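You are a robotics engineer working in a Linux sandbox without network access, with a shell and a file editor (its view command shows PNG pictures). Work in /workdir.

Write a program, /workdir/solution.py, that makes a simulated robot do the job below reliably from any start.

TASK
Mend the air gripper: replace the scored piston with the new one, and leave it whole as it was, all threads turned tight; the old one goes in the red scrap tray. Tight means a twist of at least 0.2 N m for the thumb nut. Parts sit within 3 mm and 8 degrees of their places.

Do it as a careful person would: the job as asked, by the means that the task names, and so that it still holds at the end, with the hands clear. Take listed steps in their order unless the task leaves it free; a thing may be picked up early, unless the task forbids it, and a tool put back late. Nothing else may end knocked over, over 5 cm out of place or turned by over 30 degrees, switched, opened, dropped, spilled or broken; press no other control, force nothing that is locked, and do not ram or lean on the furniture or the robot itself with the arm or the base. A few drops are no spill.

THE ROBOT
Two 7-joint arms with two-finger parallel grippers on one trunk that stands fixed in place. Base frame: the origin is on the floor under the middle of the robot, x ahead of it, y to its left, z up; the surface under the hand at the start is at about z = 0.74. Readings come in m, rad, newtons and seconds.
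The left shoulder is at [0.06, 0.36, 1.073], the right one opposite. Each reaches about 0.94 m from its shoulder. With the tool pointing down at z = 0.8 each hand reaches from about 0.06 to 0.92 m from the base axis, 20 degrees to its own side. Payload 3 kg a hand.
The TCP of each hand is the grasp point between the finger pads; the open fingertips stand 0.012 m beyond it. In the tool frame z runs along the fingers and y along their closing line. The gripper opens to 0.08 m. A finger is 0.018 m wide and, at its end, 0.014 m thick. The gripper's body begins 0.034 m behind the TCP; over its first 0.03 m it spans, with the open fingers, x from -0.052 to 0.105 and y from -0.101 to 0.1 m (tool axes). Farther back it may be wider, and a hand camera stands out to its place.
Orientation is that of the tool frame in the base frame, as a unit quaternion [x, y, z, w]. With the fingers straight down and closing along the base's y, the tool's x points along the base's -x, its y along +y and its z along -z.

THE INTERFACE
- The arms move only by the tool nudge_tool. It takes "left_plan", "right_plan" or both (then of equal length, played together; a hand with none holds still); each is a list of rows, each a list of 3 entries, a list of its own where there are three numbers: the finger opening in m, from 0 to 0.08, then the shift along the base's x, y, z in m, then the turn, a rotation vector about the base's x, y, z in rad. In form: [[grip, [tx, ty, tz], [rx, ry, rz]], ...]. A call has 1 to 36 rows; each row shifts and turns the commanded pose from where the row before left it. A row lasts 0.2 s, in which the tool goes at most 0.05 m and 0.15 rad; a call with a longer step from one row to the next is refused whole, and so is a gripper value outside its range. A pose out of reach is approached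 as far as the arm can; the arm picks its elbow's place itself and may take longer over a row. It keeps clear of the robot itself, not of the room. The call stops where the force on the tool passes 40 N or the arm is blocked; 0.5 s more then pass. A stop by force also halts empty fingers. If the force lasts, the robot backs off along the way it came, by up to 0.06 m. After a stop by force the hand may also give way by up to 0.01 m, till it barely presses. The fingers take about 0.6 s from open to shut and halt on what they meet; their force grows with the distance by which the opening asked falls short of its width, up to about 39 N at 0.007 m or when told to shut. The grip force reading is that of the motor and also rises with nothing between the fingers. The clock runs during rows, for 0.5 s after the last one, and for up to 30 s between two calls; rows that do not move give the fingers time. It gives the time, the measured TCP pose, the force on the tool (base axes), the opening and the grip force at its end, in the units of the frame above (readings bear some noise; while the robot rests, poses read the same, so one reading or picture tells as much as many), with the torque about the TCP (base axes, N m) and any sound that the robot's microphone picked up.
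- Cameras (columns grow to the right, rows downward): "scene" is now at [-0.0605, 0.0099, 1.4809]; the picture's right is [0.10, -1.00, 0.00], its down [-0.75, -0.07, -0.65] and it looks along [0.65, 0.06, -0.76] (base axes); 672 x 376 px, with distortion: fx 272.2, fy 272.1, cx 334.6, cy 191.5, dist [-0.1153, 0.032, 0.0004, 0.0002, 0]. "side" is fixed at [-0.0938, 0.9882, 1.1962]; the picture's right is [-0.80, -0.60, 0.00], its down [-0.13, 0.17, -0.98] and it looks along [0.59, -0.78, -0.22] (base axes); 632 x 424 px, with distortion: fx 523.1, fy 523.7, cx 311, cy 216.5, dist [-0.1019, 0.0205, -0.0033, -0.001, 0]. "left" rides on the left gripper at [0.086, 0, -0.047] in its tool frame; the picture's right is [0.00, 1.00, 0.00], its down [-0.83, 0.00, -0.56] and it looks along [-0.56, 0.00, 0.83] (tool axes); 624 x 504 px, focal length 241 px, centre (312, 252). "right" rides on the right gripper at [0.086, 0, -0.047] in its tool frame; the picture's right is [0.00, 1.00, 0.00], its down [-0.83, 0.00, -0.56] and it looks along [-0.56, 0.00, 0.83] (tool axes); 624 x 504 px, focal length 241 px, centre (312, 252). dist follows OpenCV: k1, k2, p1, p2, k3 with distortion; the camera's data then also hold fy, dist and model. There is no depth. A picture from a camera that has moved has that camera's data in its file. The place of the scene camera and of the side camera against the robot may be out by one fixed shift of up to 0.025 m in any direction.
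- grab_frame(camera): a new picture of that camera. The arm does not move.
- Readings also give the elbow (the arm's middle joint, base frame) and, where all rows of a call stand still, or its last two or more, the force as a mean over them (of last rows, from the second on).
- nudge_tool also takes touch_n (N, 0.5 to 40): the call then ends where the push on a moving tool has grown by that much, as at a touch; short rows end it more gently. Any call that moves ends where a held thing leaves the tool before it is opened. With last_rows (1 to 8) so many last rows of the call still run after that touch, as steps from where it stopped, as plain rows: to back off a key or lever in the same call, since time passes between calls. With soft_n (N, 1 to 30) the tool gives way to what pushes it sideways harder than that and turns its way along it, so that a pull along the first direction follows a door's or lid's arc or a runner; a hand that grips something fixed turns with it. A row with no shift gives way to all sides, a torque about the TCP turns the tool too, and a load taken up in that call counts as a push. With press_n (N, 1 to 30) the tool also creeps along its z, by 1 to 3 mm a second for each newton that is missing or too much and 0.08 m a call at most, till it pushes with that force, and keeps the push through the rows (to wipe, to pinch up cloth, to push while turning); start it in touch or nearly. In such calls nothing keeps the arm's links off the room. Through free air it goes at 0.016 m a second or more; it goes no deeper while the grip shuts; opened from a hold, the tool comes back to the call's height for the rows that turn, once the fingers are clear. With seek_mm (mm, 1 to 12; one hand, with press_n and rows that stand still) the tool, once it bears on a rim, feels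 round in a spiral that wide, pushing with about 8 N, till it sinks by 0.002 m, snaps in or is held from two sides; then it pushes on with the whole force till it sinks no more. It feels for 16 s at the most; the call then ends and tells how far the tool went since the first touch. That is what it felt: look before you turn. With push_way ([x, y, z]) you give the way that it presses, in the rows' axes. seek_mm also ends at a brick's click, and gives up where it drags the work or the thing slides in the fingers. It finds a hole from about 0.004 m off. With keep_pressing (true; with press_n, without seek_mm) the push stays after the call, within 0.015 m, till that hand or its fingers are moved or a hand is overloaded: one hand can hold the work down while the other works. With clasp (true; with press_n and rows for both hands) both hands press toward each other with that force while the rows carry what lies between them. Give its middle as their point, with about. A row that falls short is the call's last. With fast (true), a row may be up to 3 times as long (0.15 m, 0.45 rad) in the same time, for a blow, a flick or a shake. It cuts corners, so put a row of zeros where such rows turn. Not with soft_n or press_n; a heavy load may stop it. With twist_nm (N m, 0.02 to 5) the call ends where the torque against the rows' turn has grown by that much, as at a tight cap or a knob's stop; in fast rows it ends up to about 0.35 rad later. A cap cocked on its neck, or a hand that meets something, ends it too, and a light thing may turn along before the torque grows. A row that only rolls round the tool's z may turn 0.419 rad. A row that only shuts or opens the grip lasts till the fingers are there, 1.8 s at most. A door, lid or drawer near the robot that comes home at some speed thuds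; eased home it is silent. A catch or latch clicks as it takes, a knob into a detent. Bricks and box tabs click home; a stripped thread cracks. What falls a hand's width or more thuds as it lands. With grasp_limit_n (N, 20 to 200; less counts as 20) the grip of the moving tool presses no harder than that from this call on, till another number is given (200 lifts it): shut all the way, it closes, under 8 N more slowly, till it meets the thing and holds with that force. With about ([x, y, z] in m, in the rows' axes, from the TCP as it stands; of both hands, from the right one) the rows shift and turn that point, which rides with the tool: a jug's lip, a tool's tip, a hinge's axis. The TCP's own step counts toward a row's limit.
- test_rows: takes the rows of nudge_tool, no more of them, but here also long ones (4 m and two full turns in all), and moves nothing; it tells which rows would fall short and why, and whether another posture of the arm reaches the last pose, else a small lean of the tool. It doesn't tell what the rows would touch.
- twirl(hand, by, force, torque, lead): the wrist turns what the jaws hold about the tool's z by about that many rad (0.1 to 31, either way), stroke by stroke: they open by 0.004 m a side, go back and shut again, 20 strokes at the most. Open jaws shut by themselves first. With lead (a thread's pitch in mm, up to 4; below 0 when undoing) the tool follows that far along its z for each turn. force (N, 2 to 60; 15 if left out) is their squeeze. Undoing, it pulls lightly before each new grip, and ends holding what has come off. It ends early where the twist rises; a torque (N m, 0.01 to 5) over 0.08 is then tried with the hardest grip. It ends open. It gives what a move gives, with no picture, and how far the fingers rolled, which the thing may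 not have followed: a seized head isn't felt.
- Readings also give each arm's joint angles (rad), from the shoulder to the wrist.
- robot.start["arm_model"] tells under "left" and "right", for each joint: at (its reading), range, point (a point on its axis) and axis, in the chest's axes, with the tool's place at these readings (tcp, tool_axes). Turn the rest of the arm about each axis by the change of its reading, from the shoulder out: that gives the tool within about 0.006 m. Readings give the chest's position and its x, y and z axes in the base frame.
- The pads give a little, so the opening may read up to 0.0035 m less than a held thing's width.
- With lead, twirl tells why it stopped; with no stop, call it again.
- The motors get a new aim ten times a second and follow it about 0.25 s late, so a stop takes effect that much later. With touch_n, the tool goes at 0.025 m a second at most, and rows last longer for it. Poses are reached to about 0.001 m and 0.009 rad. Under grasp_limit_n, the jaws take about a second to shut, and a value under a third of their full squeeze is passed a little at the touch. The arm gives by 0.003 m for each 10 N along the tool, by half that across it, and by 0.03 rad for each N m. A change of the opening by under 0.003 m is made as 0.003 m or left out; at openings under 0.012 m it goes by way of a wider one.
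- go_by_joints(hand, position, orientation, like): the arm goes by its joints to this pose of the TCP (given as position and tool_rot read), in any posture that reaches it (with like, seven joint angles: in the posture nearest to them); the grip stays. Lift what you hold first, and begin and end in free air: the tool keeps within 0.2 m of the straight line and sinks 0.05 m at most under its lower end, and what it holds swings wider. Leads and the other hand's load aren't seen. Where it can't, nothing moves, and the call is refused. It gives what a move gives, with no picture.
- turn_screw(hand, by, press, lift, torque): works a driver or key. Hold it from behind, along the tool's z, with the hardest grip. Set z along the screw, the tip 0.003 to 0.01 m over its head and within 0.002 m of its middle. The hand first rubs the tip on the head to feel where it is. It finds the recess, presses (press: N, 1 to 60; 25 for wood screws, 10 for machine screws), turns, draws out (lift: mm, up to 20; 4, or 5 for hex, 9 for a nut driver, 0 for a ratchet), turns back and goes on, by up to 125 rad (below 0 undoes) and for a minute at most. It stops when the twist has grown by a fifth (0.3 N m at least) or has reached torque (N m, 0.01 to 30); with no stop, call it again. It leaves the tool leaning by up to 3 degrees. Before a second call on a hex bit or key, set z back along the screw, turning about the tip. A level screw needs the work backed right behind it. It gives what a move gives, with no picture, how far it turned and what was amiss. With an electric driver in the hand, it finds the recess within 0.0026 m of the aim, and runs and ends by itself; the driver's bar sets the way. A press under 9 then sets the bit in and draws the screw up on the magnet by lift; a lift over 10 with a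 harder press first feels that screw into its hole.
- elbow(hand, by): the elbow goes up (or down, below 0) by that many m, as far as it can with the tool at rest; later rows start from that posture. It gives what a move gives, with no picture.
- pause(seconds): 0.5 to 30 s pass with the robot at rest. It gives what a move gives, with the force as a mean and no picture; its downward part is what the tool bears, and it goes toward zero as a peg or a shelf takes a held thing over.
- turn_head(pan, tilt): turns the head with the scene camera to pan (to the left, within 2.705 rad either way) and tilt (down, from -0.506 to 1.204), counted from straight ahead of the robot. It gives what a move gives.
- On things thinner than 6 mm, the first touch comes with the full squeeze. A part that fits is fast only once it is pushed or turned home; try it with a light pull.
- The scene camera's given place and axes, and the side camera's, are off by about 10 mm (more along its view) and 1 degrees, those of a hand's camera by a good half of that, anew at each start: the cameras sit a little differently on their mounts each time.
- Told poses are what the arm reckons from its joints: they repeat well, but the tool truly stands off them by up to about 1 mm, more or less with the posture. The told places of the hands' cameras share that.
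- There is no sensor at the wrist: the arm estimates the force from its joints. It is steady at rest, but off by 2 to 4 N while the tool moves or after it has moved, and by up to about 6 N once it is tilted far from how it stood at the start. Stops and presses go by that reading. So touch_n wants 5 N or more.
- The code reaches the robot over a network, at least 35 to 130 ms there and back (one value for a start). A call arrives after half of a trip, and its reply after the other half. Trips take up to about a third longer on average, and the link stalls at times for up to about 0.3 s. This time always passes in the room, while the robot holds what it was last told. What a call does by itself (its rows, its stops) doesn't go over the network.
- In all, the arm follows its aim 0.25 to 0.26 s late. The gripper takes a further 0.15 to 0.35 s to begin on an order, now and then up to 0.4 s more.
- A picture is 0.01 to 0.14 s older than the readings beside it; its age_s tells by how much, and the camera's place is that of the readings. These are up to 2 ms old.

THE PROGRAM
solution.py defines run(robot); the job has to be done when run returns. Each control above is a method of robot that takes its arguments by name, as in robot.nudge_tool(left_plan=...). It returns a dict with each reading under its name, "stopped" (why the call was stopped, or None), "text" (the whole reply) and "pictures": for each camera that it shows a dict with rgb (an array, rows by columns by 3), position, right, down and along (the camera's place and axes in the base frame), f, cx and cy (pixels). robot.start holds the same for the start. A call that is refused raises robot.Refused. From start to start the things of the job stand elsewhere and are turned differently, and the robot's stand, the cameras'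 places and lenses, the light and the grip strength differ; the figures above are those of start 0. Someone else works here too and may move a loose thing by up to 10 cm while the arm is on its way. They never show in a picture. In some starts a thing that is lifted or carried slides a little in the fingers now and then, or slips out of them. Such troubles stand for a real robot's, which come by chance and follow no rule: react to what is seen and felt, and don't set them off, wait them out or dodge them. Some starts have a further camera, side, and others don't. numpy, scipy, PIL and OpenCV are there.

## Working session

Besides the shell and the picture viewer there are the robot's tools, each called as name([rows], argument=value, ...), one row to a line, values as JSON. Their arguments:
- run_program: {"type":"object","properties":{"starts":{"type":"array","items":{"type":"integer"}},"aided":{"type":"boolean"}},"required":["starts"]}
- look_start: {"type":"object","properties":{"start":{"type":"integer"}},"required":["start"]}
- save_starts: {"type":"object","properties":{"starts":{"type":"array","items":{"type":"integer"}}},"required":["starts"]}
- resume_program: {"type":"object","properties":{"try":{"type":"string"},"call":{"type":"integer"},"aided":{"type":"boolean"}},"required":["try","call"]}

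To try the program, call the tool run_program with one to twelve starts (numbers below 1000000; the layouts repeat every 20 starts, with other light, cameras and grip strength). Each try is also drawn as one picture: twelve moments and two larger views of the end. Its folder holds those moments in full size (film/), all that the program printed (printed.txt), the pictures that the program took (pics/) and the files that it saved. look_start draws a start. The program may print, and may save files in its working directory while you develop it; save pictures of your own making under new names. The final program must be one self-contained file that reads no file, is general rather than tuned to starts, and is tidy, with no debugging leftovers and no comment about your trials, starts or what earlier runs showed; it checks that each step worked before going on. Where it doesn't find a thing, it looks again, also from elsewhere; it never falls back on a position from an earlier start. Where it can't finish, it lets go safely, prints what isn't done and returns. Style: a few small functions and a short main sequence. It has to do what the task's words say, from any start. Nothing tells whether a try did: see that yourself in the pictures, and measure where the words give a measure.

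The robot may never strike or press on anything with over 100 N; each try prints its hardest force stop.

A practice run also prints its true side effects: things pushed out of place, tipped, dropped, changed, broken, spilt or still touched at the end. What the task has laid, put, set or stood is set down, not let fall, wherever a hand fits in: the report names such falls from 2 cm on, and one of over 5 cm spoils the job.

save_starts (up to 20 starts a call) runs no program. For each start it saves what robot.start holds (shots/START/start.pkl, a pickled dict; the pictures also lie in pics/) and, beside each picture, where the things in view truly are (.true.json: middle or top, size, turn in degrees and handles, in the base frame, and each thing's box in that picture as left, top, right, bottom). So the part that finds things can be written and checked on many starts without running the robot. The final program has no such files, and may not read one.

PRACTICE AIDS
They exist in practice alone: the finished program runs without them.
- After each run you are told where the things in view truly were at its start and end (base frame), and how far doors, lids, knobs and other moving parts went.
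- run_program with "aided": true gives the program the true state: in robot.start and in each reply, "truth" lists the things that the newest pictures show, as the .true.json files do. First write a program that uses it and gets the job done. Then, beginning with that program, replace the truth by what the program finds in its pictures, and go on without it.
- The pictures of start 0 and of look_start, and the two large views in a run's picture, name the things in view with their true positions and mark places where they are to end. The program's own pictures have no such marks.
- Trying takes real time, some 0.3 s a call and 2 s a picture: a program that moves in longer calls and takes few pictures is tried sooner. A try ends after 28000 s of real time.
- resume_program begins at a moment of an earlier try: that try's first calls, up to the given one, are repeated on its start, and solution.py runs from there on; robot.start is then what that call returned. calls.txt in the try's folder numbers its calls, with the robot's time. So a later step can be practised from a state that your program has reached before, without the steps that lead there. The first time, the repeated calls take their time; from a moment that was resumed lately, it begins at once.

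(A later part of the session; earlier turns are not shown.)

```bash
cd /workdir && grep -v '^    \. \|^   pic' runs/014_start6/log.txt | sed '/BRING new piston/,$d' | cut -c1-140; grep -h 'fit.*jaw\|fit.*scored' runs/014_start{0,15}/log.txt | cut -c1-140
```

```text
 find air gripper
  examine air gripper [598 -10 810]
  fit 0.74 moved 2.1 air gripper at [620 -50 833] h-0 t0 ERR [-0.3 -0.0 -0.8] true y-90.0 t0
  fit 0.74 moved 1.6 air gripper at [620 -50 833] h-0 t1 ERR [-0.4 0.1 -0.5] true y-90.0 t0
  fit 0.74 moved 2.4 air gripper at [620 -50 833] h180 t0 ERR [-0.5 -0.4 -0.7] true y-90.0 t0
  fit 0.27 moved 4.5 air gripper at [619 -50 834] h43 t0 ERR [-1.1 -0.2 -0.0] true y-90.0 t0
  examined -> True air gripper at [619 -50 834] h-0 t0 ERR [-0.9 -0.3 0.0] true y-90.0 t0
 find scrap tray
  examine scrap tray [615 -395 752]
  fit 0.70 moved 1.4 scrap tray at [609 -390 757] h-0 t1 ERR [-0.6 0.0 -0.4] true y-90.0 t0
  fit 0.70 moved 1.6 scrap tray at [609 -390 757] h-0 t0 ERR [-0.7 0.0 -0.4] true y-90.0 t0
  fit 0.70 moved 2.3 scrap tray at [609 -390 757] h180 t1 ERR [-0.6 -0.0 -0.5] true y-90.0 t0
  fit 0.40 moved 1.3 scrap tray at [624 -375 757] h90 t1 ERR [14.3 15.3 -0.0] true y-90.0 t0
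  examined -> True scrap tray at [610 -390 758] h-0 t0 ERR [-0.4 0.2 0.5] true y-90.0 t0
 find new piston
  examine new piston [438 32 753]
  fit 0.66 moved 0.4 new piston at [439 31 769] h2 t0 ERR [-0.2 -0.5 -0.7] true y-68.0 t0
  fit 0.37 moved 1.9 new piston at [439 14 753] h6 t106 ERR [-0.0 -17.2 -16.7] true y-68.0 t0
  fit 0.35 moved 1.8 new piston at [455 29 753] h81 t106 ERR [16.5 -1.7 -17.2] true y-68.0 t0
  fit 0.34 moved 1.8 new piston at [459 32 753] h89 t106 ERR [19.9 1.0 -16.9] true y-68.0 t0
  examined -> True new piston at [439 30 770] h0 t0 ERR [-0.2 -0.6 0.0] true y-68.0 t0
BRING thumb nut -> None t=57.9 c39 wall=90
  fit 0.86 moved 0.8 thumb nut at [620 20 848] h0 t0 ERR [-0.0 -0.3 -0.0] true y-90.0 t0
 confirmed thumb nut at [619 20 848] h-0 t0 ERR [-0.6 -0.3 0.5] true y-90.0 t0
  in fingers: seen-believed [0.7 0.0 -0.3] pitch 1.1 thumb nut at [620 19 861] h96 t0 ERR [0.1 -1.0 0.4] true y-36.0 t0
  in fingers: seen-believed [1.5 -0.0 -0.9] pitch 1.0 thumb nut at [590 110 760] h48 t0 ERR [-0.2 -0.8 -0.7] true y-84.0 t0
  lowered ok short -0.3
  fit 0.91 moved 2.0 thumb nut at [590 111 750] h-2 t0 ERR [-0.1 0.5 0.4] true y-84.0 t0
 confirmed thumb nut at [589 110 750] h-0 t0 ERR [-0.5 -1.5 0.5] true y-84.0 t0
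BRING thumb nut -> None t=218.4 c132 wall=400
  fit 0.85 moved 1.2 thumb nut at [620 -120 848] h-3 t0 ERR [-0.2 -0.1 -0.1] true y-90.0 t0
 confirmed thumb nut at [619 -120 848] h-0 t0 ERR [-1.3 -0.3 0.5] true y-90.0 t0
  in fingers: seen-believed [-0.1 -0.0 -0.5] pitch 0.4 thumb nut at [620 -120 861] h96 t0 ERR [-0.1 0.0 0.0] true y-41.0 t0
PRINT Trying again: the left hand was stopped on its way.
  fit 0.08 moved 10.0 thumb nut at [564 -176 849] h1 t0 ERR [147.1 29.9 95.9] true y7.0 t90
  examine thumb nut [561 -167 849]
  fit 0.24 moved 1.5 thumb nut at [575 -128 848] h1 t2 ERR [158.0 77.5 94.5] true y7.0 t90
  fit 0.00 moved 0.0 thumb nut at [100 -700 751] h0 t0 ERR [-317.0 -494.0 -2.5] true y7.0 t90
  fit 0.00 moved 0.0 thumb nut at [100 -700 753] h0 t90 ERR [-317.0 -493.8 -0.4] true y7.0 t90
  fit 0.00 moved 0.0 thumb nut at [100 -700 753] h30 t90 ERR [-317.1 -493.9 -0.4] true y7.0 t90
  examined -> False thumb nut at [0 0 -990] h0 t0 ERR [-417.0 206.0 -1742.5] true y7.0 t90
 find thumb nut
  examine thumb nut [415 -205 747]
  fit 0.88 moved 1.6 thumb nut at [417 -207 751] h-174 t89 ERR [0.2 -1.0 -1.7] true y7.0 t90
  fit 0.88 moved 1.5 thumb nut at [417 -207 751] h-174 t90 ERR [0.2 -0.9 -1.7] true y7.0 t90
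  fit 0.88 moved 3.4 thumb nut at [417 -207 751] h-174 t90 ERR [0.2 -0.9 -1.6] true y7.0 t90
  fit 0.57 moved 1.2 thumb nut at [414 -206 752] h85 t91 ERR [-3.0 -0.2 -0.9] true y7.0 t90
  examined -> True thumb nut at [417 -207 751] h-174 t90 ERR [0.2 -0.9 -1.6] true y7.0 t90
 confirmed thumb nut at [417 -207 751] h-174 t90 ERR [0.2 -0.9 -1.6] true y7.0 t90
   test_rows: right hand would fall short: row 2 (row 2: the arm would meet the other arm; short by 0.237 m and 0.942 rad; no clear posture 
   test_rows: right hand would fall short: row 2 (row 2: the arm would meet the other arm; short by 0.217 m and 0.82 rad; no clear posture r
  in fingers: seen-believed [0.9 -0.0 -2.5] pitch -0.9 thumb nut at [417 -207 751] h-174 t89 ERR [-0.1 -0.9 -1.6] true y7.0 t90
   test_rows: left hand would fall short: row 2 (row 2: the arm is stretched; short by 0.005 m and 0.087 rad; no clear posture reaches the l
  in fingers: seen-believed [-0.3 0.0 -1.4] pitch 0.5 thumb nut at [470 -118 762] h179 t15 ERR [0.2 1.2 0.0] true y69.0 t15
  SLIDE 1.6 thumb nut at [470 -118 760] h179 t13 ERR [0.2 1.1 -1.5] true y69.0 t15
   test_rows: left hand would fall short: row 2 (row 2: the arm is stretched; short by 0.014 m and 0.0 rad; no clear posture reaches the las
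  lowered ok short -2.1
  fit 0.72 moved 3.6 thumb nut at [470 -122 750] h-179 t12 ERR [0.3 -0.6 0.5] true y72.0 t0
  examine thumb nut [470 -118 750]
  fit 0.89 moved 0.8 thumb nut at [470 -122 749] h6 t0 ERR [0.3 -0.9 -0.7] true y72.0 t0
  fit 0.74 moved 0.5 thumb nut at [470 -123 749] h-178 t11 ERR [0.4 -2.2 -0.6] true y72.0 t0
  fit 0.53 moved 1.1 thumb nut at [470 -120 752] h6 t90 ERR [-0.0 1.1 2.2] true y72.0 t0
  fit 0.49 moved 0.6 thumb nut at [470 -124 753] h172 t90 ERR [0.2 -3.0 2.9] true y72.0 t0
  examined -> True thumb nut at [470 -122 750] h0 t0 ERR [0.3 -0.8 0.5] true y72.0 t0
 confirmed thumb nut at [470 -122 750] h0 t0 ERR [0.3 -0.8 0.5] true y72.0 t0
before [619.1 -50.3 740.0] -0.25
TRUE_UP [620.0 -50.6 740.0] 0.00 n=[23, 23]
BRING cover plate -> None t=434.4 c279 wall=795
  fit 1.08 moved 1.1 cover plate at [620 -50 834] h0 t1 ERR [-0.3 0.2 0.3] true y-90.0 t0
 confirmed cover plate at [620 -51 834] h0 t0 ERR [0.0 -0.6 0.0] true y-90.0 t0
  in fingers: seen-believed [0.3 0.0 0.8] pitch 0.2 cover plate at [620 -51 834] h0 t0 ERR [0.3 -1.6 0.1] true y-90.0 t0
  in fingers: seen-believed [0.5 -0.0 0.7] pitch 0.2 cover plate at [510 84 754] h0 t0 ERR [0.2 -1.1 -0.5] true y-90.0 t0
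  lowered ok short 0.2
  fit 1.03 moved 2.2 cover plate at [509 85 744] h-1 t0 ERR [0.4 0.4 0.1] true y-90.0 t0
 confirmed cover plate at [510 84 744] h0 t0 ERR [1.3 -1.4 0.0] true y-90.0 t0
BRING jaw -> None t=464.7 c304 wall=852
  fit 0.82 moved 1.6 jaw at [620 -19 848] h2 t0 ERR [-0.2 0.2 0.9] true y90.0 t0
 confirmed jaw at [620 -20 847] h0 t0 ERR [0.0 -1.1 0.0] true y90.0 t0
  in fingers: seen-believed [2.2 0.0 -0.8] pitch 1.7 jaw at [620 -20 847] h0 t0 ERR [-0.0 -1.1 -0.0] true y90.0 t0
  in fingers: seen-believed [1.0 0.0 -0.4] pitch 1.9 jaw at [480 -44 789] h-0 t0 ERR [0.2 -0.8 0.3] true y90.0 t0
  lowered ok short 0.2
  fit 0.97 moved 0.8 jaw at [480 -44 779] h1 t1 ERR [0.5 0.2 -0.1] true y90.0 t0
 confirmed jaw at [480 -44 779] h0 t0 ERR [1.3 0.2 0.0] true y90.0 t0
BRING jaw -> None t=491.5 c329 wall=901
  fit 0.94 moved 1.3 jaw at [620 -80 847] h-180 t1 ERR [-0.2 1.2 0.2] true y-90.0 t0
 confirmed jaw at [620 -81 847] h180 t0 ERR [0.0 -0.1 0.0] true y-90.0 t0
  in fingers: seen-believed [1.1 0.0 -0.0] pitch 1.7 jaw at [620 -81 847] h180 t0 ERR [-0.1 -0.1 0.0] true y-90.0 t0
  in fingers: seen-believed [-0.4 -0.0 -0.2] pitch 0.8 jaw at [540 -195 789] h-180 t0 ERR [0.2 -0.3 0.2] true y-90.0 t0
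  lowered ok short 0.0
  fit 0.91 moved 0.9 jaw at [540 -196 778] h179 t1 ERR [-0.1 -0.1 -0.6] true y-90.0 t0
 confirmed jaw at [540 -197 779] h180 t0 ERR [0.1 -0.7 0.0] true y-90.0 t0
BRING guide plate -> None t=517.8 c354 wall=949
  fit 0.78 moved 1.0 guide plate at [620 -50 813] h-0 t0 ERR [0.2 0.2 -0.1] true y-90.0 t0
 confirmed guide plate at [620 -51 813] h0 t0 ERR [0.0 -0.6 0.0] true y-90.0 t0
  in fingers: seen-believed [0.5 0.0 0.4] pitch 0.8 guide plate at [620 -51 813] h-0 t0 ERR [0.2 -0.6 0.0] true y-90.0 t0
  in fingers: seen-believed [0.5 0.0 0.3] pitch 0.8 guide plate at [381 -110 767] h-0 t0 ERR [-0.3 -0.3 0.4] true y-90.0 t0
  lowered ok short 0.1
  fit 0.88 moved 0.9 guide plate at [380 -110 756] h-0 t1 ERR [-0.7 -0.7 -0.5] true y-90.0 t0
 confirmed guide plate at [380 -110 757] h-0 t0 ERR [-0.9 -1.0 0.0] true y-90.0 t0
BRING scored piston -> scrap tray t=546.4 c379 wall=1010
  fit 0.77 moved 1.9 scrap tray at [610 -391 757] h0 t2 ERR [-0.2 -0.5 -0.2] true y-90.0 t0
 confirmed scrap tray at [610 -390 758] h-0 t0 ERR [-0.4 0.2 0.5] true y-90.0 t0
  fit 0.64 moved 1.0 scored piston at [620 -50 794] h1 t0 ERR [-0.4 0.2 0.3] true y-90.0 t0
 confirmed scored piston at [620 -51 794] h0 t0 ERR [0.0 -0.6 0.0] true y-90.0 t0
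   test_rows: right hand would fall short: row 2 (row 2: the arm would meet the other arm; short by 0.151 m and 0.384 rad; no clear posture 
  in fingers: seen-believed [-0.8 0.0 -0.4] pitch -0.0 scored piston at [620 -51 794] h0 t0 ERR [0.4 -0.6 0.0] true y-90.0 t0
  in fingers: seen-believed [1.0 0.0 -1.3] pitch -0.3 scored piston at [480 -300 779] h-0 t0 ERR [-0.2 -0.0 -0.8] true y-90.0 t0
  SLIDE 2.1 scored piston at [480 -298 780] h-0 t0 ERR [-0.2 1.9 0.2] true y-90.0 t0
  lowered ok short 1.1
   test_rows: right hand would fall short: row 2 (row 2: the arm would meet the other arm; short by 0.134 m and 0.611 rad; no clear posture 
  fit 0.00 moved 0.0 scrap tray at [610 -390 758] h-0 t0 ERR [-0.4 0.2 0.5] true y-90.0 t0
  examine scrap tray [610 -390 758]
   test_rows: right hand would fall short: row 2 (row 2: the arm would meet the other arm; short by 0.134 m and 0.611 rad; no clear posture 
  fit 0.71 moved 1.4 scrap tray at [609 -390 756] h-0 t0 ERR [-0.9 0.5 -0.8] true y-90.0 t0
  fit 0.71 moved 1.4 scrap tray at [609 -390 756] h-0 t0 ERR [-0.9 0.5 -0.8] true y-90.0 t0
  fit 0.70 moved 2.6 scrap tray at [609 -391 757] h0 t2 ERR [-1.0 -0.8 -0.5] true y-90.0 t0
  fit 0.70 moved 3.3 scrap tray at [609 -390 756] h180 t0 ERR [-1.0 0.4 -0.6] true y-90.0 t0
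  examined -> True scrap tray at [609 -390 758] h-0 t0 ERR [-1.0 0.4 0.5] true y-90.0 t0
 confirmed scrap tray at [609 -390 758] h-0 t0 ERR [-1.0 0.4 0.5] true y-90.0 t0
   test_rows: left hand would fall short: row 2 (row 2: the arm would meet the other arm; short by 0.079 m and 0.14 rad; no clear posture re
  fit 0.70 moved 1.0 scored piston at [481 -298 771] h2 t0 ERR [-0.5 2.1 1.0] true y-90.0 t0
 confirmed scored piston at [481 -298 770] h0 t0 ERR [-0.3 1.8 0.0] true y-90.0 t0
  in fingers: seen-believed [-0.5 0.0 -1.1] pitch -0.6 scored piston at [481 -298 770] h0 t0 ERR [-0.2 1.8 0.0] true y-90.0 t0
  in fingers: seen-believed [-0.9 -0.0 -0.7] pitch -0.5 scored piston at [609 -389 784] h-0 t0 ERR [-0.4 1.7 -0.1] true y-90.0 t0
  lowered ok short -0.1
  fit 0.65 moved 2.1 scrap tray at [610 -390 757] h0 t2 ERR [-0.3 -0.4 -0.2] true y-90.0 t0
 confirmed scrap tray at [609 -390 758] h-0 t0 ERR [-1.0 0.4 0.5] true y-90.0 t0
  fit 0.57 moved 4.4 scored piston at [609 -394 770] h0 t0 ERR [-0.4 -2.8 -3.6] true y-90.0 t0
  examine scored piston [609 -389 770]
  fit 0.59 moved 1.0 scored piston at [609 -391 773] h-2 t1 ERR [-0.4 -0.2 -1.2] true y-90.0 t0
  fit 0.59 moved 1.3 scored piston at [609 -391 772] h3 t1 ERR [-0.1 -0.4 -2.5] true y-90.0 t0
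  fit 0.34 moved 2.1 scored piston at [626 -391 757] h85 t106 ERR [16.8 -0.0 -17.2] true y-90.0 t0
  fit 0.34 moved 1.7 scored piston at [624 -391 757] h83 t107 ERR [15.5 -0.3 -17.4] true y-90.0 t0
  examined -> True scored piston at [608 -391 770] h-0 t0 ERR [-0.7 -0.1 -4.0] true y-90.0 t0
 confirmed scored piston at [608 -391 770] h-0 t0 ERR [-0.7 -0.1 -4.0] true y-90.0 t0
  fit 0.78 moved 0.9 jaw at [570 181 848] h1 t1 ERR [0.3 -0.0 0.8] true y90.0 t0
  fit 1.01 moved 0.9 jaw at [410 185 778] h1 t1 ERR [-0.4 -0.6 -0.6] true y90.0 t0
  fit 0.93 moved 1.3 jaw at [570 121 847] h-180 t1 ERR [-0.1 2.3 0.0] true y-90.0 t0
  fit 0.91 moved 1.7 jaw at [420 113 778] h-180 t0 ERR [-0.2 -0.1 -0.7] true y-90.0 t0
  fit 0.72 moved 0.4 scored piston at [570 151 794] h-3 t0 ERR [-0.2 0.7 -0.1] true y-90.0 t0
  fit 0.51 moved 1.9 scored piston at [560 -191 771] h1 t1 ERR [0.2 -1.0 -2.6] true y-89.0 t0
  fit 0.77 moved 1.2 jaw at [570 79 848] h-1 t0 ERR [0.1 -0.6 0.5] true y90.0 t0
  fit 1.01 moved 1.2 jaw at [420 -5 778] h0 t1 ERR [-0.2 -1.3 -0.8] true y90.0 t0
  fit 0.91 moved 1.4 jaw at [570 21 847] h-179 t1 ERR [0.0 1.6 0.4] true y-90.0 t0
  fit 0.97 moved 2.6 jaw at [419 -68 778] h179 t2 ERR [-0.8 -1.2 -1.2] true y-90.0 t0
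  fit 0.78 moved 1.1 jaw at [420 -66 779] h180 t1 ERR [0.1 0.7 -0.3] true y-90.0 t0
  fit 0.78 moved 0.7 jaw at [420 -66 779] h-180 t1 ERR [0.2 0.6 -0.4] true y-90.0 t0
  fit 0.79 moved 1.5 jaw at [420 -66 779] h-180 t1 ERR [0.2 0.7 -0.4] true y-90.0 t0
  fit 0.78 moved 3.0 jaw at [420 -66 778] h180 t1 ERR [0.2 0.6 -0.5] true y-90.0 t0
  fit 0.70 moved 0.9 scored piston at [569 50 794] h3 t1 ERR [-0.7 0.8 0.1] true y-90.0 t0
  fit 0.71 moved 2.1 scored piston at [440 -288 771] h-1 t0 ERR [0.3 0.9 0.8] true y-89.0 t0
  fit 0.59 moved 5.7 scored piston at [560 -295 770] h-0 t0 ERR [-0.5 -3.2 -3.8] true y-88.0 t0
  fit 0.60 moved 1.0 scored piston at [560 -292 774] h1 t0 ERR [-0.2 0.5 -0.1] true y-88.0 t0
  fit 0.57 moved 1.7 scored piston at [560 -292 772] h-4 t0 ERR [0.0 0.1 -1.8] true y-88.0 t0
  fit 0.39 moved 1.2 scored piston at [576 -291 757] h84 t107 ERR [16.2 1.1 -16.6] true y-88.0 t0
  fit 0.39 moved 1.8 scored piston at [576 -291 757] h84 t107 ERR [16.2 1.0 -16.8] true y-88.0 t0
```

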